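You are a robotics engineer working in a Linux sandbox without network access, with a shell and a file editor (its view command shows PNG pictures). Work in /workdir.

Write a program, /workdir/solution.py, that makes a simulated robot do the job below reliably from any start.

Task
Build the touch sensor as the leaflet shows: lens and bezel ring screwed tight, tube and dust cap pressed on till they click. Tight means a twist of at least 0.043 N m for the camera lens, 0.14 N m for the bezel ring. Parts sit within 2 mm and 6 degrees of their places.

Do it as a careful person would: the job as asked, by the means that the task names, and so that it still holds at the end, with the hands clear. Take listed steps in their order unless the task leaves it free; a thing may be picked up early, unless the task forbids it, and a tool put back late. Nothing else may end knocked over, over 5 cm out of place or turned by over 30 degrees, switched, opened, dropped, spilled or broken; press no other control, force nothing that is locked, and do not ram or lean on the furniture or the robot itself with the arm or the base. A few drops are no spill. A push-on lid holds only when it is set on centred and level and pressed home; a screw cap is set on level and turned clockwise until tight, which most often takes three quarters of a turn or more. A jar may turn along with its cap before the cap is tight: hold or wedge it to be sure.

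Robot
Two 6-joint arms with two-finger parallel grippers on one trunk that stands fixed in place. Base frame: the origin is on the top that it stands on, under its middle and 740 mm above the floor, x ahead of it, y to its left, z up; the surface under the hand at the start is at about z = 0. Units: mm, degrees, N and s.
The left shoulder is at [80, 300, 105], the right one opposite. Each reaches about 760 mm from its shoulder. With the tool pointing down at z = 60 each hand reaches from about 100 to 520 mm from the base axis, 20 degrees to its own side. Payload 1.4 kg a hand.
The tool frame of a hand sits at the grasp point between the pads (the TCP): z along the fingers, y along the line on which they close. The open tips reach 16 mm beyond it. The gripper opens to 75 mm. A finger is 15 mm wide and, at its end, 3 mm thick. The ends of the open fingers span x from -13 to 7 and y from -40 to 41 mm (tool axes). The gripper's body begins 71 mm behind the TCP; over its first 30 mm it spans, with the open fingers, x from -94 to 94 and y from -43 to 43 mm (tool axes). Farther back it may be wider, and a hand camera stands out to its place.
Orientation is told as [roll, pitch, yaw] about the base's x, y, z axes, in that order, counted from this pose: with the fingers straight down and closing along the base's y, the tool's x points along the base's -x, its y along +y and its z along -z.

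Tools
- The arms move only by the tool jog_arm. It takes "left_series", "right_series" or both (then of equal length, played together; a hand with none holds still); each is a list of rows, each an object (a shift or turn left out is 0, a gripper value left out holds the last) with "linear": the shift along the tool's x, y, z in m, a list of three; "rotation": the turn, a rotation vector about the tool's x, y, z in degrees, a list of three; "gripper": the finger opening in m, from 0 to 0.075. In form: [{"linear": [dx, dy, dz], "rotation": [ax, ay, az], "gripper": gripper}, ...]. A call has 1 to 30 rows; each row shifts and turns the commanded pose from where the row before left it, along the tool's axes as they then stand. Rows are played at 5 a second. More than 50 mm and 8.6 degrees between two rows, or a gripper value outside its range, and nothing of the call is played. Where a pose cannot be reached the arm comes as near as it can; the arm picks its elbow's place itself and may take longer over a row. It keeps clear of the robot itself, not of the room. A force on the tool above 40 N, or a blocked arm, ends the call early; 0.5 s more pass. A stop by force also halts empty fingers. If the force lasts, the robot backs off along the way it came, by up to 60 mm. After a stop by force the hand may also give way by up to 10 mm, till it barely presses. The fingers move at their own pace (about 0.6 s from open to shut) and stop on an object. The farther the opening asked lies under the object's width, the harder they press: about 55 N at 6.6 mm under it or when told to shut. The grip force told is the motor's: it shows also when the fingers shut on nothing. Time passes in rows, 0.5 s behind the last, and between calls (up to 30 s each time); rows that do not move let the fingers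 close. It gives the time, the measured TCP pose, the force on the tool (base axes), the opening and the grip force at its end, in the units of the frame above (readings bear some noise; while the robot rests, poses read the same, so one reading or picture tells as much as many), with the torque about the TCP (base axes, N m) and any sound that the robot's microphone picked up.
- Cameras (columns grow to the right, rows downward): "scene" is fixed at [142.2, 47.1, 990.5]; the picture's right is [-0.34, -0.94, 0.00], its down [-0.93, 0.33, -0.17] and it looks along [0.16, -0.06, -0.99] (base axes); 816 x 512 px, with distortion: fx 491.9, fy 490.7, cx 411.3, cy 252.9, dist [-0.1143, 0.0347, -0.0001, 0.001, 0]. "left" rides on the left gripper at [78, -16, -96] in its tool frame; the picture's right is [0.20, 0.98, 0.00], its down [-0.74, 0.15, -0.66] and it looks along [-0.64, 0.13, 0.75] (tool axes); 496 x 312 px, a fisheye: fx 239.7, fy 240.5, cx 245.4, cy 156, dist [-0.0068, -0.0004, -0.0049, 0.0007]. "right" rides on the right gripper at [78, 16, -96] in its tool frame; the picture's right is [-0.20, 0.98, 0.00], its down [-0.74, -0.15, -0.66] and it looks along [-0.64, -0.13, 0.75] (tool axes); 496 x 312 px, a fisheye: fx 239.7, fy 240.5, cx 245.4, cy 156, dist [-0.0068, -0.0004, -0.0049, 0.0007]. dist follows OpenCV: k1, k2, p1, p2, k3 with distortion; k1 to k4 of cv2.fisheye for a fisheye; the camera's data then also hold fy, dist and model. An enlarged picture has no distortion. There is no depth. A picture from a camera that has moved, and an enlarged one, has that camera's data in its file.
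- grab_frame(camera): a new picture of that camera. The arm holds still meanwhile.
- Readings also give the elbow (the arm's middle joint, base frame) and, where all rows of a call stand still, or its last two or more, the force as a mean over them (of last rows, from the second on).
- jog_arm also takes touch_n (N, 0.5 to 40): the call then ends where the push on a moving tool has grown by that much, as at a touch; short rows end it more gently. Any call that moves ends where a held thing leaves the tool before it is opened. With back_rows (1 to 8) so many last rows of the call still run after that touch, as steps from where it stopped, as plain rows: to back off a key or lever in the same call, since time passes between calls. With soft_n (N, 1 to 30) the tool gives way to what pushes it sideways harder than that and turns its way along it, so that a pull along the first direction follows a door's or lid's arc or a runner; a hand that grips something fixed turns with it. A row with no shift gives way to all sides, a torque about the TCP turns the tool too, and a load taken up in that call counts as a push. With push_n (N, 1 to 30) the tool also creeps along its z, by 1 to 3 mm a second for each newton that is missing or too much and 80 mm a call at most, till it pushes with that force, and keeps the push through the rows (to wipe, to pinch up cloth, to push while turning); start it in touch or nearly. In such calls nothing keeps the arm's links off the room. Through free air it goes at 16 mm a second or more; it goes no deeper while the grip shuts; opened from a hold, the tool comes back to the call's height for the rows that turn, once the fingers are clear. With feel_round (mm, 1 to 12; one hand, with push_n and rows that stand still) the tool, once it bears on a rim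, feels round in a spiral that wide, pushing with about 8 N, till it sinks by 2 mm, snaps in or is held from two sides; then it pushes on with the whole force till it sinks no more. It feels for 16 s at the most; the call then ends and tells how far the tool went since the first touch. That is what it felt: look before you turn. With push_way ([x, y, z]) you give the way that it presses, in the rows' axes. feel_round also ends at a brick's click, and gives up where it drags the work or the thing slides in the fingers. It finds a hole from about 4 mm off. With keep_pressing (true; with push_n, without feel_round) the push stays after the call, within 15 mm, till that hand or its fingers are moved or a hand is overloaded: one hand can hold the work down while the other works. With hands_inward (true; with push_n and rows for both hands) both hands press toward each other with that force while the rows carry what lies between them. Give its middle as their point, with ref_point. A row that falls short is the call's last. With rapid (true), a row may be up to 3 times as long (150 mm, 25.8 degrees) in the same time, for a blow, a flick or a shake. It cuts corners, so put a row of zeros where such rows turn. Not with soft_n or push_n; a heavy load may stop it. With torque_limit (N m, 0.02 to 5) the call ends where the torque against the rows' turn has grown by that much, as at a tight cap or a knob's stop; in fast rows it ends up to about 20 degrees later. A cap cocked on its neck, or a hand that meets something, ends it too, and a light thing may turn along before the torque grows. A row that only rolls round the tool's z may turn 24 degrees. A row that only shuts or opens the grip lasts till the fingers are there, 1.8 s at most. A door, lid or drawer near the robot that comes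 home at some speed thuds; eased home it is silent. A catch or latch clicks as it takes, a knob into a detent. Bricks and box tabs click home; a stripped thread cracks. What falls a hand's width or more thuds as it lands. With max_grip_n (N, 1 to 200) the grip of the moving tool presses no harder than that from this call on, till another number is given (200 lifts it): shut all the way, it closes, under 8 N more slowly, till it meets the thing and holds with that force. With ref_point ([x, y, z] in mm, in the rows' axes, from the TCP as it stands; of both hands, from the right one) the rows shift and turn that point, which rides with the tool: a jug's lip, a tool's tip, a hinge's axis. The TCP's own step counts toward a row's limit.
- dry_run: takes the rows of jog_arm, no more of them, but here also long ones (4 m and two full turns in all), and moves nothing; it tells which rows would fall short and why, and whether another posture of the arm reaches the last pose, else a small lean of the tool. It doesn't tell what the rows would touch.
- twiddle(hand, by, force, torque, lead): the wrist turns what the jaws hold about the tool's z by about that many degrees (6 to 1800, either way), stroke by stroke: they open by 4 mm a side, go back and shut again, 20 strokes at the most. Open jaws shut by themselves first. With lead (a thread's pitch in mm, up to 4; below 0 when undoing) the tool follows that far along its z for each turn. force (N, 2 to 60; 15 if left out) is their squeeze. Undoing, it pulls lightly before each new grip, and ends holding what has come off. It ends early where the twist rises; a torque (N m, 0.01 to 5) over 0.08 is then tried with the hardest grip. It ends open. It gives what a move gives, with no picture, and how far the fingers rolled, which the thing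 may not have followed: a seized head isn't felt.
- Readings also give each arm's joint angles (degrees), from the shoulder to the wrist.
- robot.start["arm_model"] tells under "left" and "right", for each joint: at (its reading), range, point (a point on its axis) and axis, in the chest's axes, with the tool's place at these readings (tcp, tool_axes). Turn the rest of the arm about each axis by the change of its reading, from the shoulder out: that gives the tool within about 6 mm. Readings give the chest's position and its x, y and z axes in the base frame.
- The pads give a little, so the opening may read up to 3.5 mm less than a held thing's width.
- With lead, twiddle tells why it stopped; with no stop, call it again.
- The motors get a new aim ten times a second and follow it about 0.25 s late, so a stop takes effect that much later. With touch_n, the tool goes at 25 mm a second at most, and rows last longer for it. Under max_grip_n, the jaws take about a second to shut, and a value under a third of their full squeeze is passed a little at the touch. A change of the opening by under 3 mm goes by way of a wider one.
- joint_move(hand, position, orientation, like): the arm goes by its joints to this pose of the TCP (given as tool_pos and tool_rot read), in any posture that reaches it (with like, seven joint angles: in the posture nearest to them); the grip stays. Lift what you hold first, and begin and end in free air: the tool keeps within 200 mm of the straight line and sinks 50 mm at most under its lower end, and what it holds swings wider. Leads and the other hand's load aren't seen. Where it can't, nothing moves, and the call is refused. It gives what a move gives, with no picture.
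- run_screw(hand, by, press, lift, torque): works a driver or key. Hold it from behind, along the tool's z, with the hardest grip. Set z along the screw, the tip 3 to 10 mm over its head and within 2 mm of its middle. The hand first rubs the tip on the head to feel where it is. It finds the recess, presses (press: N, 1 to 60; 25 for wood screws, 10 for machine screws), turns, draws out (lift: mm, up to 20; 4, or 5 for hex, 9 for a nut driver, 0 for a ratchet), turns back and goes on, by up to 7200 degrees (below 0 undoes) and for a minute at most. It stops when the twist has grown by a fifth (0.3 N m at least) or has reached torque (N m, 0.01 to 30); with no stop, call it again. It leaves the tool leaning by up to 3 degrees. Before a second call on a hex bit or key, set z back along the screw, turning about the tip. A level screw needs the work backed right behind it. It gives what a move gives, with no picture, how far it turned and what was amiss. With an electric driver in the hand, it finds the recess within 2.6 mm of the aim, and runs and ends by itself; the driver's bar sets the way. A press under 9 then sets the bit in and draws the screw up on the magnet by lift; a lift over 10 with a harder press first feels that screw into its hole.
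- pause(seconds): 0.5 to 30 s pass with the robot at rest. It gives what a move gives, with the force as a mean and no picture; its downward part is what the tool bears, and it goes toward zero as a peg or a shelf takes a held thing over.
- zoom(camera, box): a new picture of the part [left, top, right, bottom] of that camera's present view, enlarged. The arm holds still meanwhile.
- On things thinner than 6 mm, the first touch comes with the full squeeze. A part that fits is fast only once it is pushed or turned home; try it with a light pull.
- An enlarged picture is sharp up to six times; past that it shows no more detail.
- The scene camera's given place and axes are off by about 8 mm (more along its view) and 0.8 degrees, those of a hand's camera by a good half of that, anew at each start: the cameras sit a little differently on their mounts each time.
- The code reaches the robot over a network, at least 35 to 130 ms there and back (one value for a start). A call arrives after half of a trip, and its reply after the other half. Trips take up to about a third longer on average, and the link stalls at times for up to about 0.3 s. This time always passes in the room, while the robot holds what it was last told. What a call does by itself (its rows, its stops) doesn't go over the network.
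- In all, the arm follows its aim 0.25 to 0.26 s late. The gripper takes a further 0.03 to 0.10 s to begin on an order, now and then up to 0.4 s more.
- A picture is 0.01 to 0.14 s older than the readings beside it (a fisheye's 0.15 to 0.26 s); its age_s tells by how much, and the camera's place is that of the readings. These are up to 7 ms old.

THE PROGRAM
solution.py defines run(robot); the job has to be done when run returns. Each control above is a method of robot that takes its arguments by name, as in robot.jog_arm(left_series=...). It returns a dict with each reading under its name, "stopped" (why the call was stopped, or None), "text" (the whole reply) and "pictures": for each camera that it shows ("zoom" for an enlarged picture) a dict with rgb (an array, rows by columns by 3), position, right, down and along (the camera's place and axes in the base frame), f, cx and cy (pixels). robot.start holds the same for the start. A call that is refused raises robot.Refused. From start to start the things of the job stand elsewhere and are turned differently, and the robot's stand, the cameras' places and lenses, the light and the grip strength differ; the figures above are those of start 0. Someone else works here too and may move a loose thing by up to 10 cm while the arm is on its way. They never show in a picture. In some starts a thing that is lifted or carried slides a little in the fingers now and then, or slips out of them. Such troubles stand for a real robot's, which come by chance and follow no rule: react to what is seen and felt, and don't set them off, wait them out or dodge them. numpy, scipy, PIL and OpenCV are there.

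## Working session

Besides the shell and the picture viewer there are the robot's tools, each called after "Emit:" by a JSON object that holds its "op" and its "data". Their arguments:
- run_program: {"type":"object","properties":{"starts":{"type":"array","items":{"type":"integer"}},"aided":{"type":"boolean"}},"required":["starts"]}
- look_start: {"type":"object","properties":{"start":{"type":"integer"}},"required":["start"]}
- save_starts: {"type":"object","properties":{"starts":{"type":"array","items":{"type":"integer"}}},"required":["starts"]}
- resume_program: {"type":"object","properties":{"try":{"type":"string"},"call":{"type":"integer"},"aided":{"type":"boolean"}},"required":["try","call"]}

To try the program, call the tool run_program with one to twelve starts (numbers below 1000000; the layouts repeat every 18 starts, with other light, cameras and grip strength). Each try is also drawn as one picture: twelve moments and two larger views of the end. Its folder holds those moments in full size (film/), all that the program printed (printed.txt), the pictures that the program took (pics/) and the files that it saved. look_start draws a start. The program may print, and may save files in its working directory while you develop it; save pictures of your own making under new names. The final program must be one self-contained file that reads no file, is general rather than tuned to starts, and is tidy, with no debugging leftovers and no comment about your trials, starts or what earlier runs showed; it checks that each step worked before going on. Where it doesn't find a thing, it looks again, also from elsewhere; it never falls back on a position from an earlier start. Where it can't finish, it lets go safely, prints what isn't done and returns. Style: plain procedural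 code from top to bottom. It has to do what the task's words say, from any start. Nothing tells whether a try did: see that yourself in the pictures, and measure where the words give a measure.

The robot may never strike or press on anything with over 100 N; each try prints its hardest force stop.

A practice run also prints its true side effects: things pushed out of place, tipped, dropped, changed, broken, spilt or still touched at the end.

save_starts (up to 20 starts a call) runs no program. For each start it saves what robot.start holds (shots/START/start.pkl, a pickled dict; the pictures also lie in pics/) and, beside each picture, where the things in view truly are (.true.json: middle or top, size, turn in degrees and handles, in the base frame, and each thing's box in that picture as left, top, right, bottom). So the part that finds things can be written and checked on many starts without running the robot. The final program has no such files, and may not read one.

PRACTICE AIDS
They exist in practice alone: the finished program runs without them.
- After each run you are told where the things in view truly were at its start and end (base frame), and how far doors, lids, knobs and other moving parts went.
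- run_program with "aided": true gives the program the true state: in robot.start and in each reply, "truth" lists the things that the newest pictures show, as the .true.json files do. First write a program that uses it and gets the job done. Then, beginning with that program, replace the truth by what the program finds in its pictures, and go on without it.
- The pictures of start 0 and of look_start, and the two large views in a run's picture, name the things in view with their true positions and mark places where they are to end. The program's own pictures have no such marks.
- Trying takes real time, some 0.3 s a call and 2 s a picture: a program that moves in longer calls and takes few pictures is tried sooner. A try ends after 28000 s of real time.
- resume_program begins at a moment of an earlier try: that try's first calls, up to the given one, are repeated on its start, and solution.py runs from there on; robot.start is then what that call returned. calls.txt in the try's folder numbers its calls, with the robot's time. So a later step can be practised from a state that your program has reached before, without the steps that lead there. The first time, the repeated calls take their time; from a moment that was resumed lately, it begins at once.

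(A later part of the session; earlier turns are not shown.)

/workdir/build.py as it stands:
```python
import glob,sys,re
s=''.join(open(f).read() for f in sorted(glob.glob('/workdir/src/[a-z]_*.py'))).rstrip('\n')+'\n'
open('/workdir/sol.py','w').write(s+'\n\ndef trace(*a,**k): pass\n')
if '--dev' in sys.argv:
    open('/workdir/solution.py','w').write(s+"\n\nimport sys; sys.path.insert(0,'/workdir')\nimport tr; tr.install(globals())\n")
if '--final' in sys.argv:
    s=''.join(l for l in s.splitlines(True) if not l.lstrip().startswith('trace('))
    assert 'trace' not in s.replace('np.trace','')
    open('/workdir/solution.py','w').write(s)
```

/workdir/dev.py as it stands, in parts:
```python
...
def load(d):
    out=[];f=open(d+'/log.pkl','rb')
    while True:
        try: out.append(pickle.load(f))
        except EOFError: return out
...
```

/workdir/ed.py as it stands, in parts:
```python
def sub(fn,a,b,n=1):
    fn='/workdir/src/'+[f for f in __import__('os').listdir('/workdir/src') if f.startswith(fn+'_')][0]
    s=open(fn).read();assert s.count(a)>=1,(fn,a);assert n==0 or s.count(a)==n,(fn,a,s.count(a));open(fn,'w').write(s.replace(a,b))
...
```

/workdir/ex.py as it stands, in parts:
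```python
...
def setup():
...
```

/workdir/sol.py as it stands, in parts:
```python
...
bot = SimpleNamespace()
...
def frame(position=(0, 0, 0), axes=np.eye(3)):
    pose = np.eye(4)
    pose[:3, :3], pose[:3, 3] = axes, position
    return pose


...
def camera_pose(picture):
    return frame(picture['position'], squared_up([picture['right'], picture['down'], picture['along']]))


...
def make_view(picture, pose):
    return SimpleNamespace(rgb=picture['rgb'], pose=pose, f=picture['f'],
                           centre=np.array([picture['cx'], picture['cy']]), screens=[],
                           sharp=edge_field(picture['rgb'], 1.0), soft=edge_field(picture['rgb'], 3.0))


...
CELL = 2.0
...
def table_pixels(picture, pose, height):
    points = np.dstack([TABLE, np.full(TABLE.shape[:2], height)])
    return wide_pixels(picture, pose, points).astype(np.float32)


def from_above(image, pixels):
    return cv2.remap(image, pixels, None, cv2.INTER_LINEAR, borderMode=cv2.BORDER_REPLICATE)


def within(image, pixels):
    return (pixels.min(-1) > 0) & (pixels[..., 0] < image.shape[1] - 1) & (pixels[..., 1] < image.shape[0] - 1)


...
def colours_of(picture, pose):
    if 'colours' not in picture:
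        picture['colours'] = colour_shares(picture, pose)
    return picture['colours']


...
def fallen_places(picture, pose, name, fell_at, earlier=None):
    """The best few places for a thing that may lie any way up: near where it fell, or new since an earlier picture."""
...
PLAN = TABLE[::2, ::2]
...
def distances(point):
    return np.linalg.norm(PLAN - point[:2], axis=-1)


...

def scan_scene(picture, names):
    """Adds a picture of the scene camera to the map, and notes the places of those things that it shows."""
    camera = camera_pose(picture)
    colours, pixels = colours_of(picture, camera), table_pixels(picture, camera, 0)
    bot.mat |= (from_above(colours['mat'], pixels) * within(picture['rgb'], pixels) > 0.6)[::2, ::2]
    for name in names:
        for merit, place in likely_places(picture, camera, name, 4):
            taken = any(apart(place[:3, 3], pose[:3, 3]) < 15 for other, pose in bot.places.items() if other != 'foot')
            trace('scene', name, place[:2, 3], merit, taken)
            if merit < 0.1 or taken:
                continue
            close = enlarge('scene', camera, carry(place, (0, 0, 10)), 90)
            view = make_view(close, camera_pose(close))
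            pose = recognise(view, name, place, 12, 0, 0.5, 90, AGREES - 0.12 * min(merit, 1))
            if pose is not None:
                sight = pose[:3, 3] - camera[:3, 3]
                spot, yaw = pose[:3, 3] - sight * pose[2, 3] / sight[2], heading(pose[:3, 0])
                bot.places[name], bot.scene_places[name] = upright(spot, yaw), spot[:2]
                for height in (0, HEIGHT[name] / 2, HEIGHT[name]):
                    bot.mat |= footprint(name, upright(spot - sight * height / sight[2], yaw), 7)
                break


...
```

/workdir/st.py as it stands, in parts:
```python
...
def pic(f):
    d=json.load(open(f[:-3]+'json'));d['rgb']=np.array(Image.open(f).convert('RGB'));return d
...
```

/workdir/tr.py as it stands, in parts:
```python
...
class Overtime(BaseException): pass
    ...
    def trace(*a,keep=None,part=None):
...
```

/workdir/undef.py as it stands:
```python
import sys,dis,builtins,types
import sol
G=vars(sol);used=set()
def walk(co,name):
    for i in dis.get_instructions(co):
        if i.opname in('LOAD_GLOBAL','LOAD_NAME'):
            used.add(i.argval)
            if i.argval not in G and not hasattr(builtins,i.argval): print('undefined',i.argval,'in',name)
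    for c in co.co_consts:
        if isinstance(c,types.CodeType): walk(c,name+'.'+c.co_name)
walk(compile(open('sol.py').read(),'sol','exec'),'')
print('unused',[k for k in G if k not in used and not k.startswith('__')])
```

```bash
cd /workdir; cat src/f_look.py src/j_main.py
```

```text
# ---------------------------------------------------------------- looking closely

AGREES = 0.35
LEVEL = 10      # a thing that tilts more has fallen over or leans on something
ERROR_DOUBT = np.array([1, 2, 2, 2.5, 2.5, 2.5, 3, 3, 3, 1, 1, 1, 0.7, 0.7, 20, 20, 2])


def enlarge(camera, pose, middle, radius):
    """An enlarged picture of what lies within radius of a point."""
    lens = bot.robot.start['pictures'][camera]
    height, width = lens['rgb'].shape[:2]
    u, v = np.clip(wide_pixels(lens, pose, middle), 20, (width - 20, height - 20))
    half = max(26 if camera in HANDS else 50, lens['f'] * np.arctan(radius / np.linalg.norm(middle - pose[:3, 3])))
    box = [max(0, u - half), max(0, v - half), min(width, u + half), min(height, v + half)]
    return ask('zoom', camera=camera, box=[int(side) for side in box])['pictures']['zoom']


def hand_view(arm, middle, radius):
    """A close view by a hand's camera, with the arm's joints and the tool's pose as they were then."""
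    tool = tool_pose(arm)
    view = make_view(enlarge(arm.hand, tool @ arm.mount, middle, radius), tool @ arm.mount)
    view.q, view.tool, view.screens = joints(arm), tool, [(dict(fingers=grip_width(arm)), tool)]
    return view


def view_of(arm, name, pose, span):
    height = height_of(name)
    return hand_view(arm, carry(pose, (0, 0, 0.45 * height)), 1.05 * RADIUS[name] + 0.15 * height + span)


def find_mount(arm):
    """Measures where the camera sits relative to the fingertips, at one opening after another till three agree."""
    shifts = []
    for opening in (50, 62, 75, 44, 56, 68):
        set_fingers(arm, opening)
        view = hand_view(arm, tool_pose(arm)[:3, 3], opening / 2 + 28)
        view.pose = arm.mount
        shape = finger_edges(opening, view.pose[:3, 3])
        found = [refine([view], shape, start, frame(), [10, 10, 10, 0.2, 0.2, 0.2])
                 for _, start in best_few(rough_places(view, shape, frame(), 22, 34), 8)]
        shifts.append(gap_between(frame(), max(found, key=lambda pair: pair[1], default=(frame(), 0))[0]))
        alike = [shift for shift in shifts if np.linalg.norm(shift - shifts[-1]) < 1.5]
        trace('mount', shifts[-1][:3], max(pair[1] for pair in found))
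        if len(alike) == 3:
            shifts = alike
            break
    arm.mount = inverse(nudged(frame(), np.median(shifts, axis=0))) @ arm.mount


def learn_errors(arm):
    """Finds the arm's errors that best put each sighted thing level on the table and in one place.

    An anchor is the place of a thing as the scene camera saw it, or None.
    """
    count, size = len(ERROR_DOUBT), len(ERROR_DOUBT) + 3 * len(arm.anchors)
    places = {}
    for round_ in range(4):
        normal = np.diag(np.r_[1 / ERROR_DOUBT ** 2, np.full(size - count, 1e-9)])
        right = np.r_[-arm.errors / ERROR_DOUBT ** 2, np.zeros(size - count)]
        for q, in_tool, index, doubt in arm.sightings:
            tool, rates = true_chain(arm, q)
            pose, slot = tool @ in_tool, count + 3 * index
            place = places.setdefault(index, np.r_[pose[:2, 3], heading(pose[:3, 0])])
            rates = np.hstack([rates, np.kron(np.eye(2), tool[:3, :3]), rates @ bending(q), np.eye(6, 3),
                               np.zeros((6, size - count))])
            rates = rates_at(rates, pose[:3, 3] - tool[:3, 3])
            rates[[0, 1, 5], [slot, slot + 1, slot + 2]] = -1
            miss = np.r_[place[:2] - pose[:2, 3], -pose[2, 3], np.degrees(np.cross(pose[:3, 2], (0, 0, 1))[:2]),
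                         wrap(place[2] - heading(pose[:3, 0]))]
            trust = 1 / doubt ** 2 / (1 + (round_ > 0) * np.sum((miss / doubt) ** 2) / 16)
            normal += rates.T @ (rates * trust[:, None])
            right += rates.T @ (miss * trust)
        for index, anchor in enumerate(arm.anchors):
            if anchor is not None and index in places:
                slots, miss = [count + 3 * index, count + 3 * index + 1], anchor - places[index][:2]
                trust = 1 / (25 + (round_ > 0) * miss @ miss / 4)
                normal[slots, slots] += trust
                right[slots] += trust * miss
        step = np.linalg.solve(normal, right)
        arm.errors = arm.errors + step[:count]
        for index in places:
            places[index] = places[index] + step[count + 3 * index:][:3]
    for other in bot.arms:
        if other is arm or not other.sightings:
            other.errors[14:16] = arm.errors[14:16]
            other.base = other.points[0] + other.errors[14:]


def take_note(arm, name, view, pose):
    """Keeps a hand's sight of a thing, learns from it where the thing stands on the table, and gives its pose."""
    in_tool, foot = inverse(view.tool) @ pose, bot.places.get('foot')
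    on_foot = name != 'foot' and foot is not None and apart(foot[:3, 3], pose[:3, 3]) < 50
    low = abs(pose[2, 3]) < (9 if len(arm.sightings) > 2 else 35)
    if low and not on_foot and tilt_of(pose) < LEVEL + 4 * (not arm.sightings):
        tilt = 0.4 if name == 'foot' else 1.2
        doubt = np.array([1, 1, 1.5, tilt, tilt, tilt if name in MARKS else 1e3])
        arm.sightings.append((view.q, in_tool, len(arm.anchors) - 1, doubt))
        learn_errors(arm)
    bot.places[name] = true_chain(arm, view.q)[0] @ in_tool
    return bot.places[name]


def marked_way_round(view, name, pose):
    """The pose, or the pose turned half round, whichever has the yellow mark in its place."""
    votes = []
    for side in (1, -1):
        spot = carry(pose, np.multiply(MARKS[name], (side, side, 1)))
        sight = view.pose[:3, 3] - spot
        ray = spot + RAY_STEPS[1:, None] * sight / np.linalg.norm(sight)
        hidden = any(inside(shape, carry(inverse(place), ray), 0).any()
                     for shape, place in [(shape_of(name), pose)] + view.screens)
        patch = spot + np.array([(x, y, 0) for x in (-1.5, 0, 1.5) for y in (-1.5, 0, 1.5)])
        _, warm, green = tints(sample(view.rgb, project(view, patch))).T
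        yellow = np.percentile(rising(warm, 0.3, 0.6) * rising(green, 0, 0.1), 70)
        votes.append(yellow if hidden else 2 * yellow - 0.5)
    trace('mark', name, np.array(votes))
    return pose if votes[0] >= votes[1] - 0.1 else pose @ upright((0, 0, 0), 180)


def recognise(view, name, near, span, depth, swing, yaw_doubt, least=AGREES):
    """The pose of a thing that is thought to be near a pose, or None where the view does not show it there."""
    step = 4 if name == 'foot' else 10
    yaws = np.arange(-(yaw_doubt // step), yaw_doubt // step + 1) * step if name in MARKS else (0,)
    guesses = [near @ upright((0, 0, 0), yaw) for yaw in yaws]
    pose, agreement = fit([view], shape_of(name), guesses, span, depth, swing, view.screens, 3 + len(yaws) // 8)
    trace('recognise', name, span, gap_between(near, pose), agreement, keep=(view, shape_of(name), pose))
    if agreement < least:
        return None
    return marked_way_round(view, name, pose) if name in MARKS and tilt_of(pose) < LEVEL else pose


def jiggled(view, shape, pose, middle, angle):
    """The likeliest place of a shape that may be turned about its middle by about this angle round each axis."""
    turns = [turn(angle * (np.array(steps) - 1)) for steps in np.ndindex(3, 3, 3)]
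    poses = [pose @ frame(middle, axes) @ frame(-middle) for axes in turns]
    return best_few([place for other in poses for place in rough_places(view, shape, other, 2, 4, view.screens)], 1)


def explained(view, name, shape, pose):
    """The share of the edges round a thing that its shape in this pose accounts for."""
    strength, middle = saturate(np.sqrt(view.sharp[..., 0] + view.sharp[..., 2])) ** 4, middle_of(name, pose)
    radius = view.f * (np.hypot(RADIUS[name], HEIGHT[name] / 2) + 8) / np.linalg.norm(middle - view.pose[:3, 3])
    strength *= np.linalg.norm(np.indices(strength.shape).T - project(view, middle)[::-1], axis=-1).T < radius
    pixels = project(view, carry(pose, visible_edges(view, shape, pose, view.screens, 0.4)[0]))
    drawn = np.zeros(strength.shape, np.uint8)
    drawn[tuple(np.int_(pixels[in_picture(view, pixels)] + 0.5).T[::-1])] = 1
    drawn = cv2.dilate(drawn, cv2.getStructuringElement(cv2.MORPH_ELLIPSE, (7, 7)))
    return (strength * drawn).sum() / (strength.sum() + 1)


def recognise_lying(view, name, spot, tilt, depth):
    """The likeliest pose, after its merit (0 to 1), of a thing that lies near a spot with about this tilt."""
    shape = dict(SHAPES[name], rings=SHAPES[name]['rings'] + [(*ring, 0) for ring in DETAILS.get(name, ())])
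    starts, found = [], []
    for guess in lying_poses(name, spot, tilt):
        places = rough_places(view, shape, guess, *((14, 0) if tilt % 180 else (20, depth)), view.screens)
        starts += best_few(places, 1 if tilt % 180 or name == 'board' else 4)
    for angle, count in ((10, 4), (5, 2)) if tilt % 180 else ():
        starts = [best for _, pose in best_few(starts, count)
                  for best in jiggled(view, shape, pose, middle_of(name, frame()), angle)]
    for _, start in best_few(starts, 4):
        pose, agreement = refine([view], shape, start, start, [10] * 3 + [6] * 3, view.screens)
        afloat, slant = carry(pose, hull(name))[:, 2].min() - spot[2], abs(wrap(tilt_of(pose), 90))
        merit = np.sqrt(agreement * explained(view, name, shape, pose)) / (1 + (afloat / depth / 2) ** 2)
        shown, whole = (len(visible_edges(view, shape, pose, screens)[0]) for screens in (view.screens, ()))
        merit *= min(1, 1.4 * shown / whole) * (1 if slant < 12 else 0.85)
        found.append((merit + 0.01 * (tilt_of(pose) < LEVEL), pose))
    merit, pose = max(found, key=lambda pair: pair[0], default=(0, frame()))
    trace('lying', name, spot, tilt, tilt_of(pose), merit, keep=(view, shape, pose) if tilt == 0 or merit > 0.3 else None)
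    return merit, pose


def recognise_fallen(views, name, depth):
    """The view and the pose of a thing that may lie any way up in one of some views (spot, view); or None."""
    merit, pose, view = 0.3, None, None
    for tilt in (0, 90, 30, 60) if name == 'disc' else (0, 180, 99 if name == 'board' else 90, 30, 60, 123, 150):
        options = [(*recognise_lying(other, name, spot, tilt, depth), other) for spot, other in views]
        merit, pose, view = best_few([(merit, pose, view)] + options, 1)[0]
        if merit > 0.5 and tilt:
            break
    if pose is None:
        return None
    if name not in MARKS:
        return view, pose @ upright((0, 0, 0), heading(pose[2 if LEVEL < tilt_of(pose) < 180 - LEVEL else 0]))
    if tilt_of(pose) < LEVEL:
        return view, marked_way_round(view, name, pose)
    return view, pose @ upright((0, 0, 0), 180 * (pose[:3, 0] @ bot.places.get(name, pose)[:3, 0] < 0))


def look_again(arm, name, span):
    """Measures a thing's pose afresh where it was just seen."""
    view = view_of(arm, name, bot.places[name], span)
    view.screens += held_screen(arm, view)
    least = AGREES if tilt_of(bot.places[name]) < LEVEL else AGREES - 0.1
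    pose = recognise(view, name, bot.places[name], span, span, 2, 0, least)
    if pose is None:
        raise Trouble(f'the {name} is no longer where it was seen')
    return take_note(arm, name, view, pose)


def held_screen(arm, view):
    return [(SHAPES[arm.holding], view.tool @ arm.held)] if arm.holding else []


def places_to_try(arm, name):
    """Where a hand's camera may find a thing, with the doubt of its yaw: first as last known, then by its looks."""
    believed = bot.places.get(name)
    if believed is not None:
        yield believed, 10
    picture, camera = ask('grab_frame', camera=arm.hand)['pictures'][arm.hand], tool_pose(arm) @ arm.mount
    for merit, place in likely_places(picture, camera, name, 5):
        trace('candidate', name, place[:2, 3], merit)
        if merit > 0.08 and apart(place[:3, 3], camera[:3, 3]) < 300:
            yield place @ upright((0, 0, 0), 0 if believed is None else heading(believed[:3, 0])), 90


def locate_fallen(arm, name):
    """Looks for a thing that may have fallen, on the table or on the build. Gives its pose, or None."""
    believed, foot = middle_of(name, bot.places.get(name, tool_pose(arm))), bot.places.get('foot')
    picture, camera = ask('grab_frame', camera=arm.hand)['pictures'][arm.hand], tool_pose(arm) @ arm.mount
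    spots = [believed * (1, 1, 0)] if name in bot.places else []
    for merit, place in fallen_places(picture, camera, name, believed):
        if merit > 0.06 and apart(place[:3, 3], believed) < 150 and all(apart(place[:3, 3], s) > 7 for s in spots):
            spots.append(place[:3, 3])
    if foot is not None:
        on_plate = [inside(SHAPES['foot'], carry(inverse(foot), spot + (0, 0, 6)), 0) for spot in spots]
        spots = [spot + (0, 0, 12 * high) for spot, high in zip(spots, on_plate)]
        if apart(foot[:3, 3], believed) < 40:
            spots.insert(0, carry(foot, (0, 0, ENTRY[name] - 2)))
    views = [(spot, view_of(arm, name, frame(spot), 20)) for spot in spots[:3]]
    found = recognise_fallen(views, name, 8 if len(arm.sightings) > 2 else 20)
    if found is None:
        bot.ruled_out.append(believed)
        return None
    arm.anchors.append(None)
    bot.scene_places[name] = None
    return take_note(arm, name, *found)


def locate(arm, name):
    """Looks for a thing with a hand's camera. Gives its pose, or None."""
    if name == bot.fallen:
        return locate_fallen(arm, name)
    for place, yaw_doubt in places_to_try(arm, name):
        view = view_of(arm, name, place, 16)
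        view.screens += held_screen(arm, view)
        swing = 0.5 if name == 'foot' and len(arm.sightings) > 2 else 3
        pose = recognise(view, name, levelled(place), 14, 20, swing, yaw_doubt)
        if pose is not None:
            anchor = bot.scene_places.get(name)
            if anchor is not None and apart(anchor, pose[:3, 3]) > (30 if arm.sightings else 60):
                anchor = bot.scene_places[name] = None
            arm.anchors.append(anchor)
            return take_note(arm, name, view, pose)
    return None


# ---------------------------------------------------------------- the job

PATIENCE = 1200     # seconds for one part


def free_hands():
    """After a mishap: stands a held thing on the table, or opens the fingers and lifts them clear."""
    for arm in bot.arms:
        if arm.holding and grips(arm, arm.width):
            set_aside(arm)
        elif arm.holding or not arm.parked:
            if arm.holding:
                bot.lost_at, bot.ruled_out, arm.holding = tool_pose(arm)[:3, 3], [], None
            set_fingers(arm, min(75, grip_width(arm) + 14), squeeze=200)
            relax(arm)
            here = tool_pose(arm)
            with suppress(Trouble):
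                glide(arm, raised(here, max(0, safe_heights(arm, [here])[0] - here[2, 3])), pace=12)


def add_part(name):
    """Brings one part from wherever it lies to its place. Tells whether it is there, or was only handed on."""
    if name in bot.seats:
        arm = visit_foot(name)
    else:
        search(['foot', name])
        bring_foot_in_reach()
        bot.lost_at = bot.places[name][:3, 3]
        grasp = pick_up(name, bot.arms)
        arm = grasp.arm
        if not goes_straight_on(grasp):
            set_aside(arm)
            return False
        insert(arm)
    if name not in SNAPS and bot.turned == 0 and not inspect(arm, name):
        bot.places[name] = bot.places['foot'] @ frame((0, 0, bot.seats.pop(name)))
        raise Trouble(f'the {name} does not sit right')
    if name in THREADS:
        screw(arm, name)
    return True


def keep_trying(name):
    """Works on a part till it is in its place, or till there is no more hope. Tells whether it is."""
    bot.failed_grasps, bot.touched, bot.fallen, bot.ruled_out = [], None, None, []
    trace('=====', name, part=name)
    bot.deadline, mishaps, tidy = clock() + PATIENCE, 0, True
    for _ in range(16):
        try:
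            if not tidy:
                free_hands()
            tidy = True
            if add_part(name):
                return True
        except (Trouble, bot.robot.Refused) as trouble:
            print(f'{name}: {trouble}')
            mishaps, tidy = mishaps + 1, False
            if bot.touched == name or mishaps > 1:
                bot.fallen = name
        if clock() > bot.deadline:
            break
    return False


def get_ready():
    scan_scene(bot.robot.start['pictures']['scene'], [])
    for arm in bot.arms:
        regain_step(arm)
        path = route(arm, pose_at(arm, 210, 0, 125))
        if path:
            follow(arm, with_lead(arm, path), rest=2)
        find_mount(arm)
    search(['foot'] + ORDER)


def wind_up():
    """Leaves nothing in the hands, and takes them out of the way."""
    for _ in range(3):
        bot.deadline = clock() + PATIENCE / 6
        try:
            free_hands()
            make_way_for()
            return
        except (Trouble, bot.robot.Refused) as trouble:
            print(trouble)


def run(robot):
    bot.robot, bot.reply, bot.sounds = robot, robot.start, ''
    bot.arms = [new_arm(hand, robot.start) for hand in HANDS]
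    bot.places, bot.scene_places, bot.seats, bot.done = {}, {}, {}, []
    bot.mat, bot.first_scene = np.zeros(PLAN.shape[:2], bool), None
    bot.fallen, bot.lost_at, bot.deadline = None, np.zeros(3), clock() + PATIENCE
    try:
        get_ready()
    except (Trouble, robot.Refused) as trouble:
        print(trouble)
    for name in ORDER:
        if not keep_trying(name):
            break
        bot.done.append(name)
    wind_up()
    left = ORDER[len(bot.done):]
    print('Not done: ' + ', '.join(left) if left else 'The touch sensor is built.')
```

```bash
cd /workdir; cat st.py lg.py; grep -n "bot\.\w* *=" xp.py xr.py; grep -n "def camera_pose" -A8 src/*.py; grep -n "scene_places\|first_scene" src/*.py
```

```text
"""rebuild a state offline: state(run, t)"""
import json,glob,sys,time,re
from lg import *
import sol
from PIL import Image
TN={'foot':'sensor foot','board':'camera board','ring':'light ring','disc':'acrylic disc','dome':'gel dome','lens':'camera lens','tube':'sensor tube','bezel':'bezel ring','cap':'dust cap'}
def pic(f):
    d=json.load(open(f[:-3]+'json'));d['rgb']=np.array(Image.open(f).convert('RGB'));return d
def state(run,t1,scenes=3):
    A=setup(int(run.split('start')[1]));T={};t=0
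    for c,k,rep,aim in loadall(f'runs/{run}/log.pkl'):
        t=rep.get('t',t)
        if t>t1: break
        if 'left_tool_pos' in rep: bot.reply=rep
        for x in rep.get('truth',()): T[x['name']]=x
    for l in open(f'runs/{run}/out.txt'):
        m=re.match(r'\d+ errors (left|right) \[(.*?)\]',l)
        if m: a=A[m.group(1)];a.errors=np.array(m.group(2).split(),float);a.base=a.points[0]+a.errors[14:]
    for a in bot.arms: a.aim=joints(a)
    for f in sorted(glob.glob(f'runs/{run}/pics/*_scene.png'))[:scenes]: scan_scene(pic(f),[])
    for n,tn in TN.items():
        if tn in T:
            bot.places[n]=upright((*(T[tn]['centre'][:2]+bot.arms[0].errors[14:16]),0),T[tn]['yaw']);bot.mat|=footprint(n,bot.places[n],12)
    sol.rehearse=lambda arm,path:''
    return A,T
"""log helpers"""
import pickle,sys,io
import numpy as np,cv2
import sol
from sol import *
np.set_printoptions(precision=2,suppress=True,linewidth=200)
def loadall(fn):
    out=[]
    with open(fn,'rb') as f:
        while True:
            try: out.append(pickle.load(f))
            except Exception: return out
def setup(start=0):
    st=pickle.load(open(f'/workdir/shots/{start%18}/start.pkl','rb'))
    bot.reply=st;bot.arms=[new_arm(h,st) for h in HANDS];bot.done=[];bot.seats={};bot.scene_places={};bot.fallen=None;bot.ruled_out=[];bot.failed_grasps=[];bot.lost_at=np.zeros(3);bot.mat=np.zeros(PLAN.shape[:2],bool);bot.places={};bot.sounds='';bot.first_scene=None;bot.touched=None;bot.deadline=1e9
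    return {a.hand:a for a in bot.arms}
def fat(d):
    v=SimpleNamespace(**d);v.rgb=cv2.imdecode(v.png,1);v.sharp=edge_field(v.rgb,1.0);v.soft=edge_field(v.rgb,3.0);return v
def draw(view,items,scale=1,gamma=.6):
    im=cv2.resize((255*(view.rgb/255.)**gamma).astype(np.uint8),None,fx=scale,fy=scale,interpolation=cv2.INTER_CUBIC)
    for k,(shape,pose,screens) in enumerate(items):
        P,T=visible_edges(view,shape,pose,screens)
        for u in (project(view,carry(pose,P))+.5)*scale-.5:
            cv2.circle(im,tuple(int(round(x*16)) for x in np.clip(u,-1e4,1e4)),int(10+3*scale),((255,0,255),(255,255,0),(0,255,0))[k%3],-1,cv2.LINE_AA,4)
    return im
xp.py:6:    bot.robot, bot.reply, bot.sounds = robot, robot.start, ''
xp.py:7:    bot.arms = [new_arm(hand, robot.start) for hand in HANDS]
xp.py:8:    bot.places, bot.scene_places, bot.seats, bot.done = {}, {}, {}, []
xp.py:9:    bot.mat, bot.fallen, bot.lost_at = np.zeros(PLAN.shape[:2], bool), None, np.zeros(3)
xp.py:10:    bot.first_scene=None;bot.touched=None;bot.deadline=1e9
xp.py:15:        bot.failed_grasps, bot.fallen, bot.ruled_out = [], None, []
xp.py:36:        bot.fallen=name;mishap=True;t0=bot.reply['t']
xp.py:47:                print(name,t);bot.fallen=name;mishap=True
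xr.py:4:    bot.robot, bot.reply, bot.sounds = robot, robot.start, ''
xr.py:5:    bot.arms = [new_arm(hand, robot.start) for hand in HANDS]
xr.py:6:    bot.places, bot.scene_places, bot.seats, bot.done = {}, {}, {}, []
xr.py:7:    bot.mat, bot.fallen, bot.lost_at = np.zeros(PLAN.shape[:2], bool), None, np.zeros(3)
xr.py:8:    bot.first_scene=None;bot.touched=None;bot.deadline=1e9;bot.failed_grasps=[];bot.ruled_out=[]
src/b_arm.py:41:def camera_pose(picture):
src/b_arm.py-42-    return frame(picture['position'], squared_up([picture['right'], picture['down'], picture['along']]))
src/b_arm.py-43-
src/b_arm.py-44-
src/b_arm.py-45-def read_pose(arm):
src/b_arm.py-46-    roll, pitch, yaw = bot.reply[arm.hand + '_tool_rot']
src/b_arm.py-47-    axes = turn([0, 0, yaw]) @ turn([0, pitch, 0]) @ turn([roll, 0, 0]) @ DOWN
src/b_arm.py-48-    return frame(bot.reply[arm.hand + '_tool_pos'], axes)
src/b_arm.py-49-
src/f_look.py:237:    bot.scene_places[name] = None
src/f_look.py:251:            anchor = bot.scene_places.get(name)
src/f_look.py:253:                anchor = bot.scene_places[name] = None
src/g_travel.py:175:                bot.places[name], bot.scene_places[name] = upright(spot, yaw), spot[:2]
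src/g_travel.py:183:    places, foot = fallen_places(picture, camera_pose(picture), name, bot.lost_at, bot.first_scene), bot.places['foot']
src/g_travel.py:189:        bot.places[name], bot.scene_places[name] = best_few(places, 1)[0][1], None
src/g_travel.py:207:            bot.first_scene = bot.first_scene or picture
src/h_handle.py:209:    bot.scene_places[name] = None
src/j_main.py:92:    bot.places, bot.scene_places, bot.seats, bot.done = {}, {}, {}, []
src/j_main.py:93:    bot.mat, bot.first_scene = np.zeros(PLAN.shape[:2], bool), None
```

```bash
cd /workdir; cat > t29.py <<'EOF'
from st import *
import pickle
def shift_of(mat,k=2.0,band=14,prior=60):
    stand = (distances(np.zeros(2)) < 51) | np.all(np.abs(np.abs(PLAN - (62, 0)) - (0, 301)) < (34, 99), axis=-1)
    stand=stand.astype(np.uint8)
    r=int(band/4)*2+1
    pattern=(cv2.dilate(stand,np.ones((r,r)))-(1.0+k)*stand).astype(np.float32)
    n=20
    m=cv2.matchTemplate(mat.astype(np.float32),pattern[n:-n,n:-n],cv2.TM_CCORR)
    sh=(np.moveaxis(np.indices(m.shape),0,-1)-n)*4.0
    m=cv2.GaussianBlur(m,(0,0),1)
    m2=m-prior*np.sum(sh**2,axis=-1)/50**2
    c=np.unravel_index(m2.argmax(),m.shape)
    return sh[c],m[c],m[n,n]
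M=pickle.load(open('mats.pkl','rb'))
for f in sorted(glob.glob('runs/026_start2005/pics/*_scene.png'))[:3]:
    if f.endswith('000_scene.png'): setup(2005)
    scan_scene(pic(f),[]);M.append((2005,np.array([-10,-53.]),bot.mat.copy(),None,camera_pose(pic(f)),None))
for k,band,prior in((1,14,20),(2,14,20),(3,14,20),(2,8,20),(2,24,20),(4,24,20),(2,14,60)):
    E=[]
    for s,off,mat,w,cam,D in M:
        sh,m,m0=shift_of(mat,k,band,prior);E.append(sh-off)
        if (k,band,prior)==(2,14,20) and (np.hypot(*E[-1])>7 or np.hypot(*off)>22): print(s,cam[:3,3].round(),off.round(),sh,round(m),round(m0))
    E=np.array(E);print(k,band,prior,'mean',E.mean(0),'rms',np.sqrt((E**2).mean(0)),'max',np.abs(E).max(0))
O=np.array([m[1] for m in M]);print(np.sqrt((O**2).mean(0)))
EOF
OMP_NUM_THREADS=1 python t29.py
```

```text
1 14 20 mean [-1.03  0.42] rms [3.94 3.38] max [12.  9.]
2 [-158.  371.  915.] [ 4. 20.] [ 8. 12.] 500 114
8 [-106.   91. 1000.] [-7.  3.] [0. 0.] 530 530
10 [  89.   84. 1038.] [-13.  21.] [-16.  16.] 549 -248
11 [ -69.   62. 1370.] [23. -6.] [24. -8.] 585 -612
16 [-158. -499.  736.] [-3. -4.] [4. 4.] 320 258
25 [ 429.  186. 1016.] [-18. -18.] [-28. -16.] 410 -793
34 [-228. -379.  789.] [ -8. -23.] [  0. -16.] 130 -66
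35 [ -88. -526. 1358.] [ 7. 23.] [ 4. 24.] 592 -97
47 [  41.  234. 1027.] [2. 1.] [ 4. -8.] 556 449
50 [-26. -73. 996.] [ 22. -12.] [ 20. -12.] 493 -318
52 [-136. -443.  797.] [ -7. -17.] [ 0. -8.] 339 245
57 [  0.  86. 969.] [24. -9.] [20. -8.] 570 -490
2005 [1029. 1551. 1372.] [-10. -53.] [-16. -52.] 324 -761
2005 [1029. 1551. 1372.] [-10. -53.] [-16. -60.] 465 -1307
2005 [1029. 1551. 1372.] [-10. -53.] [-16. -60.] 466 -1309
2 14 20 mean [-0.7   0.16] rms [3.81 3.5 ] max [9.5 9. ]
3 14 20 mean [-0.57  0.16] rms [3.88 3.5 ] max [13.5  9. ]
2 8 20 mean [-0.77  0.16] rms [3.72 3.46] max [9.5 9. ]
2 24 20 mean [-0.7   0.48] rms [4.46 3.64] max [13.5 11. ]
4 24 20 mean [-0.64  0.16] rms [4.01 3.54] max [13.5  9. ]
2 14 60 mean [-0.77  0.09] rms [3.87 3.5 ] max [9.5 9. ]
[10.2  15.57]
```

```bash
cd /workdir; cp -r src old/src_026; cat ed.py; cat > e28.py <<'EOF'
from ed import *
sub('g','''def scan_scene(picture, names):
    """Adds a picture of the scene camera to the map, and notes the places of those things that it shows."""
    camera = camera_pose(picture)
    colours, pixels = colours_of(picture, camera), table_pixels(picture, camera, 0)
    bot.mat |= (from_above(colours['mat'], pixels) * within(picture['rgb'], pixels) > 0.6)[::2, ::2]
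''','''def scene_pose(picture):
    return frame((*bot.scene_shift, 0)) @ camera_pose(picture)


def bare_mat(picture):
    """The cells of the map in which a picture of the scene camera shows the mat."""
    colours, pixels = colours_of(picture, scene_pose(picture)), table_pixels(picture, scene_pose(picture), 0)
    return (from_above(colours['mat'], pixels) * within(picture['rgb'], pixels) > 0.6)[::2, ::2]


def align_scene(picture, cells=20):
    """Corrects the scene camera's place by where it shows the feet of the robot's mast and arms on the mat."""
    plates = np.all(np.abs(np.abs(PLAN - (62, 0)) - (0, 301)) < (34, 99), axis=-1)
    feet = np.float32(plates | (distances(np.zeros(2)) < 51))[cells:-cells, cells:-cells]
    match = cv2.matchTemplate(np.float32(bare_mat(picture)), cv2.dilate(feet, np.ones((7, 7))) - 3 * feet, cv2.TM_CCORR)
    shifts = 2 * CELL * (np.stack(np.indices(match.shape), -1) - cells)
    merit = cv2.GaussianBlur(match, (0, 0), 1) - np.sum(shifts ** 2, axis=-1) / 60
    bot.scene_shift = bot.scene_shift - shifts[np.unravel_index(merit.argmax(), merit.shape)]
    trace('scene shift', bot.scene_shift, merit.max())


def scan_scene(picture, names):
    """Adds a picture of the scene camera to the map, and notes the places of those things that it shows."""
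    camera = scene_pose(picture)
    bot.mat |= bare_mat(picture)
''')
sub('g',"view = make_view(close, camera_pose(close))","view = make_view(close, scene_pose(close))")
sub('g',"fallen_places(picture, camera_pose(picture), name,","fallen_places(picture, scene_pose(picture), name,")
sub('j',"""    scan_scene(bot.robot.start['pictures']['scene'], [])
""","""    align_scene(bot.robot.start['pictures']['scene'])
    scan_scene(bot.robot.start['pictures']['scene'], [])
""")
sub('j',"    bot.mat, bot.first_scene = np.zeros(PLAN.shape[:2], bool), None\n","    bot.mat, bot.first_scene, bot.scene_shift = np.zeros(PLAN.shape[:2], bool), None, np.zeros(2)\n")
EOF
python e28.py; sed -i 's/bot.first_scene=None;/bot.first_scene=None;bot.scene_shift=np.zeros(2);/' lg.py xp.py xr.py; sed -i 's/^CAP=165/CAP=1450/' tr.py; python build.py --dev; python undef.py; grep -n "camera_pose" src/*.py; cat > t30.py <<'EOF'
from st import *
import pickle
M=pickle.load(open('mats.pkl','rb'))
for s,off,*_ in M[:12]:
    setup(s);p=pickle.load(open(f'shots/{s}/start.pkl','rb'))['pictures']['scene'];t=time.time();align_scene(p);print(s,off,bot.scene_shift,time.time()-t)
setup(2005);align_scene(pic('runs/026_start2005/pics/000_scene.png'));print(bot.scene_shift)
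EOF
OMP_NUM_THREADS=1 python t30.py; awk 'length>120' src/*.py
```

```text
def sub(fn,a,b,n=1):
    fn='/workdir/src/'+[f for f in __import__('os').listdir('/workdir/src') if f.startswith(fn+'_')][0]
    s=open(fn).read();assert s.count(a)>=1,(fn,a);assert n==0 or s.count(a)==n,(fn,a,s.count(a));open(fn,'w').write(s.replace(a,b))
def cut(fn,a,b,new):
    fn='/workdir/src/'+[f for f in __import__('os').listdir('/workdir/src') if f.startswith(fn+'_')][0]
    s=open(fn).read();i=s.index(a);j=len(s) if b is None else s.index(b,i);open(fn,'w').write(s[:i]+new+s[j:])
unused ['run']
src/b_arm.py:37:    arm.mount = inverse(read_pose(arm)) @ camera_pose(start['pictures'][hand])
src/b_arm.py:41:def camera_pose(picture):
src/g_travel.py:159:    return frame((*bot.scene_shift, 0)) @ camera_pose(picture)
0 [-3.5 -7. ] [4. 4.] 0.11632728576660156
1 [21.   5.5] [-20.  -8.] 0.1045835018157959
2 [ 4.5 19.5] [ -8. -12.] 0.09842395782470703
3 [ 0.  -3.5] [0. 0.] 0.09703278541564941
4 [-6. -3.] [8. 4.] 0.09655046463012695
5 [ 7.  16.5] [ -8. -16.] 0.10060596466064453
6 [ 2.5 13.5] [ -4. -12.] 0.10029816627502441
7 [ -2. -15.] [ 8. 16.] 0.09850072860717773
8 [-7.  3.] [0. 0.] 0.10230374336242676
9 [-12.    7.5] [ 8. -8.] 0.09878420829772949
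10 [-13.  21.] [ 16. -16.] 0.10133576393127441
11 [23.  -6.5] [-24.   8.] 0.10108661651611328
[16. 52.]
    trace('lying', name, spot, tilt, tilt_of(pose), merit, keep=(view, shape, pose) if tilt == 0 or merit > 0.3 else None)
                trace('grasp', name, arm.hand, 'cost', grasp_cost(grasp, obstacles_near(name, tool[:3, 3])), 'twist', grasp.twist, 'lean', grasp.lean, 'margin', margin, short, 'rows', len(path))
    trace('turn', stance(arm, tool_pose(arm))[3], bot.reply[arm.hand + '_torque'][2], grip_width(arm), gap_between(turning_pose(arm, name, stance(arm, tool_pose(arm))[3]), tool_pose(arm)), bot.reply[arm.hand + '_wrist_force'], bot.reply.get('heard', ''))
```

```bash
cd /workdir; cat src/h_handle.py
```

```text
# ---------------------------------------------------------------- picking up and putting down

GENTLY = dict(board=20, lens=20)    # the squeeze for the delicate parts


def reach_at(height):
    """How far from its base an arm can hold its fingers straight down, with the TCP at this height."""
    return 468 - 0.25 * height - 0.005 * height ** 2


def hover_height(name):
    """The height of a part's underside as it comes over the build."""
    return max([HEIGHT['foot']] + [SEAT[part] + HEIGHT[part] for part in ORDER[:ORDER.index(name)]]) + 16


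def can_build(arm, name, spots, margin=0):
    """At which of these places of the foot an arm can put a part on."""
    distance = np.linalg.norm(spots[..., :2] - arm.base[:2], axis=-1)
    return ((distance > 180 + margin) & (distance < reach_at(hover_height(name) + TIPS[name] + 4) - margin)
            & (np.linalg.norm(spots[..., :2], axis=-1) > 120 + margin))


def hand_yaw(pose, yaw):
    """The yaw of a hand that stands over a thing, turned from it by yaw about the thing's own axis."""
    return heading(pose[:3, :3] @ along(yaw + 90)) - 90


def twist_at(arm, pose, yaw=0.0):
    return wrap(hand_yaw(pose, yaw) - heading(pose[:3, 3] - arm.base))


def opening_for(width):
    return min(75, width + 22)


def obstacles_near(name, spot):
    heights = height_map(name)
    near = (heights > 0) & (distances(spot) < 170)
    return np.c_[PLAN[near], heights[near]].astype(np.float32)


def crowding(tool, width, obstacles):
    """A cost for how near the open hand comes to obstacles."""
    offsets = carry(tool, hand_points(opening_for(width))).astype(np.float32)[:, None] - obstacles
    offsets[..., 2] = np.maximum(offsets[..., 2], 0)
    shortfall = np.maximum(0, 18 - np.sqrt((offsets ** 2).sum(-1).min(1, initial=1e4))) ** 2
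    return shortfall.max() / 30 + shortfall.mean() / 8


def new_grasp(name, arm, yaw, lean):
    """A way to take a thing: the hand is turned from it by yaw, and leans about the line on which it closes.

    Close to the arm's base, the fingers may stay short of the thing's middle.
    """
    tilt, width, tips = tilt_of(bot.places[name]), WIDTH[name], TIPS[name]
    if name == 'board' and tilt > 50:
        width, tips = 36.5 if yaw % 180 else 20, -3
    elif name == 'board':
        width, tips = width + abs(wrap(yaw, 90)) / 12, tips + abs(lean) / 16
    for part in ('tube', 'bezel'):
        if name == 'foot' and part in bot.done:
            width, tips = WIDTH[part], SEAT[part] + TIPS[part]
    return SimpleNamespace(name=name, arm=arm, yaw=yaw, lean=lean, width=width, tips=tips, level=tilt < LEVEL,
                           twist=twist_at(arm, bot.places[name], yaw), short=0)


def grasp_pose(grasp, over=None):
    """The tool round the thing, or drawn back along the fingers till it is so far over the thing's top."""
    pose = bot.places[grasp.name]
    outward = grasp.short * along(heading(pose[:3, 3] - grasp.arm.base))
    pads = upright(carry(pose, (0, 0, grasp.tips + 4)) + outward, hand_yaw(pose, grasp.yaw))
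    tool = pads @ frame(axes=turn([0, -grasp.lean, 0]) @ DOWN) @ frame((0, 0, -12 if grasp.level else -9))
    heights, lowest = carry(pose, hull(grasp.name))[:, 2], carry(tool, hand_points(grasp.width))[:, 2].min()
    if over is None:
        return raised(tool, max(0, heights.min() + 2.5 - lowest))
    return tool @ frame((0, 0, (heights.max() + over - lowest) / tool[2, 2]))


def goes_straight_on(grasp):
    """Whether a part in this grasp can be put on the foot without changing hands or grasps."""
    if grasp.name == 'foot' or not grasp.level or abs(grasp.lean) > 12 or grasp.short:
        return False
    foot = bot.places['foot']
    fits = grasp.name != 'board' or (grasp.yaw % 180 == 0 and abs(twist_at(grasp.arm, foot, grasp.yaw)) < 110)
    return fits and can_build(grasp.arm, grasp.name, foot[:3, 3])


def grasp_cost(grasp, obstacles):
    arm, pose, tool = grasp.arm, bot.places[grasp.name], grasp_pose(grasp)
    distance, skew = apart(pose[:3, 3], arm.base), tilt_of(inverse(pose) @ tool @ frame(axes=DOWN))
    cost = (crowding(tool, grasp.width, obstacles) + skew / (8 if grasp.level else 12) + 0.6 * (grasp.twist / 90) ** 2
            + (max(0, distance - 400) / 50) ** 2 + distance / 500 + 0.3 * arm.parked)
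    if grasp.name == 'board':
        cost += abs(wrap(grasp.yaw, 90)) / 10
    if grasp.name != 'foot':
        cost += 6 * (not goes_straight_on(grasp)) + apart(bot.places['foot'][:3, 3], arm.base) / 200
    return cost + 4 * sum(tried.arm is arm and abs(tried.twist - grasp.twist) < 20 and tried.lean == grasp.lean
                          for tried in bot.failed_grasps)


def grasps(name, arms):
    """All ways to take a thing, the best first. One that has fallen over is taken so that it can be set upright."""
    pose, options = bot.places[name], []
    for arm in arms:
        if LEVEL < tilt_of(pose) < 180 - LEVEL:
            yaws = (0, 180) if abs(pose[2, 1]) < abs(pose[2, 0]) else (90, 270)
        elif name == 'board':
            yaws = range(0, 360, 18) if tilt_of(pose) < LEVEL else (90, 270)
        else:
            yaws = np.arange(-105, 106, 15) - twist_at(arm, pose)
        leans = (-42, -33, -24, -12, 0, 12, 24) + (33, 42) * int(tilt_of(pose) > LEVEL)
        options += [new_grasp(name, arm, yaw, lean) for yaw in yaws for lean in leans
                    if apart(pose[:3, 3], arm.base) < 620 and abs(twist_at(arm, pose, yaw)) < 115]
    options = [grasp for grasp in options if body_height(grasp_pose(grasp)) > 5]
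    obstacles = obstacles_near(name, pose[:3, 3])
    return sorted(options, key=lambda grasp: grasp_cost(grasp, obstacles))


def feasible(grasp, margin):
    """Whether the hand could take the thing so, were it by this margin nearer to the arm's base or farther off."""
    arm, tool = grasp.arm, grasp_pose(grasp)
    outward = margin * along(heading(tool[:3, 3] - arm.base))
    return in_reach(arm, frame(outward) @ raised(tool, 5)) and attainable(arm, frame(-outward) @ raised(tool, -margin))


def go_over(name, arms):
    """Brings an open hand over a thing, ready for the best grasp that it can get to."""
    options = grasps(name, arms)
    for margin, short in ((7, 0), (4, 4), (3, 9), (0, 0), (0, 10), (0, 25)):
        for grasp in options:
            grasp.short = short
            arm, tool, above = grasp.arm, grasp_pose(grasp), grasp_pose(grasp, over=45)
            if not in_reach(arm, tool):
                continue
            make_way_for(arm)
            opening = 75 if margin > 4 else opening_for(grasp.width)
            if abs(grip_width(arm) - opening) > 4:
                set_fingers(arm, opening)
            above[2, 3] = max(above[2, 3], safe_heights(arm, [above])[0])
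            path = feasible(grasp, margin) and route(arm, above, [grasp_pose(grasp, over=10), tool])
            if path:
                trace('grasp', name, arm.hand, 'cost', grasp_cost(grasp, obstacles_near(name, tool[:3, 3])), 'twist', grasp.twist, 'lean', grasp.lean, 'margin', margin, short, 'rows', len(path))
                travel(arm, above, path)
                return grasp
    bot.ruled_out.append(bot.places.pop(name)[:3, 3])
    raise Trouble(f'no hand can get to the {name}')


def note_held(arm, tool, pose):
    """Keeps where a thing sits in the fingers. A round one is counted as having the hand's yaw."""
    arm.held = inverse(tool) @ pose
    if arm.holding not in MARKS:
        arm.held = arm.held @ upright((0, 0, 0), heading(arm.held[1, :3]) - 90)


def measure_held(arm, screens=()):
    name, shape = arm.holding, shape_of(arm.holding)
    view = hand_view(arm, (tool_pose(arm) @ arm.held)[:3, 3], RADIUS[name] + 18 + 0.3 * HEIGHT[name])
    for span, yaws in ((4, [0]), (12, range(-40, 41, 10) if name == 'board' else [0])):
        guesses = [view.tool @ arm.held @ upright((0, 0, 0), yaw) for yaw in yaws]
        pose, agreement = fit([view], shape, guesses, span, span, span, view.screens + list(screens))
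        trace('held', name, gap_between(view.tool @ arm.held, pose), agreement, keep=(view, shape, pose))
        if agreement > AGREES:
            note_held(arm, view.tool, pose)
            return view
    raise Trouble(f'the {name} does not sit well in the fingers')


def get_set_over(name, arms):
    """Follows a thing with a hand till the hand stands over it, ready for a grasp."""
    for looks in range(5):
        grasp = go_over(name, arms)
        believed, pose = bot.places[name], locate(grasp.arm, name)
        if pose is None:
            bot.failed_grasps.append(grasp)
            del bot.places[name]
            raise Trouble(f'the {name} is not where it was')
        step = gap_between(tool_pose(grasp.arm), grasp_pose(grasp, over=45))
        in_line = np.hypot(*step[:2]) < 18 and abs(step[5]) < 15
        as_thought = pose[:3, 2] @ believed[:3, 2] > 0.95 and grasp.level == (tilt_of(pose) < LEVEL)
        if in_line and as_thought and grasp.short <= (10 if looks else 0) and feasible(grasp, 0 if looks else 4):
            return grasp
    raise Trouble(f'the hand does not get over the {name}')


def pick_up(name, arms):
    """Takes a thing and gives the grasp."""
    grasp = get_set_over(name, arms)
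    arm = grasp.arm
    bot.failed_grasps.append(grasp)
    if opening_for(grasp.width) < 75:
        set_fingers(arm, opening_for(grasp.width))
    glide(arm, grasp_pose(grasp, over=10))
    look_again(arm, name, 8)
    bot.touched = name
    glide(arm, raised(grasp_pose(grasp), 2), pace=10)
    pose = look_again(arm, name, 5)
    settle(arm, grasp_pose(grasp), (0, 0, 14), 1.0, vertical=1.3, angular=1.2, tries=6)
    if np.linalg.norm(gap_between(tool_pose(arm), grasp_pose(grasp))[:3]) > 5:
        raise Trouble(f'the fingers do not get round the {name}')
    set_fingers(arm, 0, GENTLY.get(name, 200))
    trace('closed', name, grip_width(arm))
    if not grips(arm, grasp.width):
        raise Trouble(f'the fingers missed the {name}')
    arm.holding, arm.width = name, grasp.width
    note_held(arm, tool_pose(arm), pose)
    bot.failed_grasps.pop()
    bot.scene_places[name] = None
    del bot.places[name]
    glide(arm, raised(tool_pose(arm), 32 if name == 'foot' else 20))
    measure_held(arm)
    return grasp


def let_go(arm):
    """Opens the fingers and lifts them clear of the thing. Gives the thing's pose."""
    relax(arm, 2)
    tool, name, arm.holding = tool_pose(arm), arm.holding, None
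    set_fingers(arm, opening_for(arm.width), squeeze=200)
    rise = carry(tool @ arm.held, hull(name))[:, 2].max() + 14 - carry(tool, (0, 0, 16))[2]
    glide(arm, raised(tool_pose(arm), rise), pace=10)
    return tool @ arm.held


def set_down_pose(arm):
    """The tool's pose, closing along y, that stands the held thing on the origin as upright as the hand can lean."""
    wanted = upright((0, 0, 0), 90 - heading(inverse(arm.held)[:3, 1])) @ inverse(arm.held)
    lean = np.degrees(np.arctan2(wanted[0, 2], -wanted[2, 2]))
    for most in range(57, 29, -3):
        tool = frame(axes=turn([0, lean - np.clip(lean, -most, most), 0])) @ wanted
        lowest = carry(tool, np.vstack([carry(arm.held, hull(arm.holding)), hand_points(arm.width)]))[:, 2].min()
        if body_height(tool) > lowest + 3:
            break
    return frame(-np.r_[middle_of(arm.holding, tool @ arm.held)[:2], lowest]) @ tool


def put_down(arm, spot, taker=None):
    """Stands the held thing on a spot, turned so that it is easy to take again. Tells whether it got there."""
    name, options, over_origin = arm.holding, [], set_down_pose(arm)
    obstacles, tilt = obstacles_near(name, spot), tilt_of(over_origin @ arm.held)
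    for twist in range(-105, 106, 15):
        tool = upright((*spot[:2], 0), heading(spot[:2] - arm.base[:2]) + twist) @ over_origin
        cost = crowding(tool, arm.width, obstacles) + (abs(abs(twist) - 90) / 20 if tilt > 15 else abs(twist) / 100)
        if name == 'board' and taker and tilt < 50:
            places = tool @ arm.held, bot.places['foot']
            twists = np.abs([[twist_at(taker, place, yaw) for place in places] for yaw in (0, 180)])
            cost += (twists.sum(1) / 100 + np.maximum(0, twists.max(1) - 90) / 2).min()
        options.append((-cost, tool))
    for _, tool in best_few(options, len(options)):
        above = raised(tool, 35 if name == 'foot' else 22)
        path = in_reach(arm, raised(tool, 10)) and route(arm, above, [tool])
        if path:
            travel(arm, above, path)
            for depth in (4, 9, 14):
                glide(arm, raised(tool, -depth), pace=6)
                trace('put down', name, tool_pose(arm)[2, 3] - tool[2, 3], 'tilt', tilt, 'twist', stance(arm, tool)[3])
                if tool_pose(arm)[2, 3] > tool[2, 3] - depth + 3:
                    break
            if tilt_of(tool @ frame(axes=DOWN)) > 30:
                bot.fallen, bot.lost_at, bot.ruled_out = name, spot, []
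            pose = let_go(arm)
            bot.places[name] = upright((*middle_of(name, pose)[:2], 0), heading(pose[:3, 0]) * (name in MARKS))
            return True
    return False


def room_map(without):
    """For each place on the table, how far it is to the nearest obstacle."""
    return cv2.distanceTransform((height_map(without) == 0).astype(np.uint8), cv2.DIST_L2, 5) * 2 * CELL


def awkwardness(arm):
    distance = distances(arm.base)
    return np.maximum(0, distance - 370) / 12 + np.maximum(0, 220 - distance) / 8 + 1e3 * (distance > 440)


def set_aside(arm):
    """Puts the held thing on a free spot, where the arm that is nearest to the foot can take it."""
    name, foot = arm.holding, bot.places.get('foot')
    taker = None if foot is None else min(bot.arms, key=lambda other: apart(foot[:3, 3], other.base))
    leaning = tilt_of(arm.held @ frame(axes=DOWN)) > 30
    room, wanted = room_map(name), 130 if leaning else RADIUS[name] + 45
    cost = (np.maximum(0, wanted - room) / 4 + 1e4 * (room < RADIUS[name] + 6) + awkwardness(arm)
            + awkwardness(arm if leaning else taker or arm) + distances(tool_pose(arm)[:3, 3]) / 150)
    for _ in range(5):
        spot = PLAN[np.unravel_index(cost.argmin(), cost.shape)]
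        trace('set aside', name, spot, cost.min())
        if put_down(arm, spot, taker):
            return
        cost[distances(spot) < 50] = np.inf
    raise Trouble(f'the {name} cannot be put down')


def handovers(spots, margin):
    """The number of parts that would have to change hands, with the foot at these places."""
    count = 0
    for name in ORDER[len(bot.done):]:
        builders = [can_build(arm, name, spots, margin) for arm in bot.arms]
        takers = [name not in bot.places or apart(bot.places[name][:3, 3], arm.base) < 455 for arm in bot.arms]
        direct = (builders[0] & takers[0]) | (builders[1] & takers[1])
        count = count + np.where(direct, 0, np.where(builders[0] | builders[1], 1, 20))
    return count


def better_foot_spot():
    """A place for the foot that is worth moving it to, and the arm to move it; or None."""
    here = bot.places['foot'][:3, 3]
    arm, room = min(bot.arms, key=lambda other: apart(here, other.base)), room_map('foot')
    cost = (handovers(PLAN, 22) + 3 + distances(here) / 150 + np.maximum(0, 84 - room) / 8
            + 1e3 * (room < 66) + awkwardness(arm))
    best = np.unravel_index(cost.argmin(), cost.shape)
    trace('foot spot', here[:2], handovers(here, 0), PLAN[best], cost[best], room[best])
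    return (PLAN[best], arm) if cost[best] < handovers(here, 0) else None


def bring_foot_in_reach():
    move = better_foot_spot()
    if move:
        spot, arm = move
        pick_up('foot', [arm])
        if not put_down(arm, spot):
            set_aside(arm)
```

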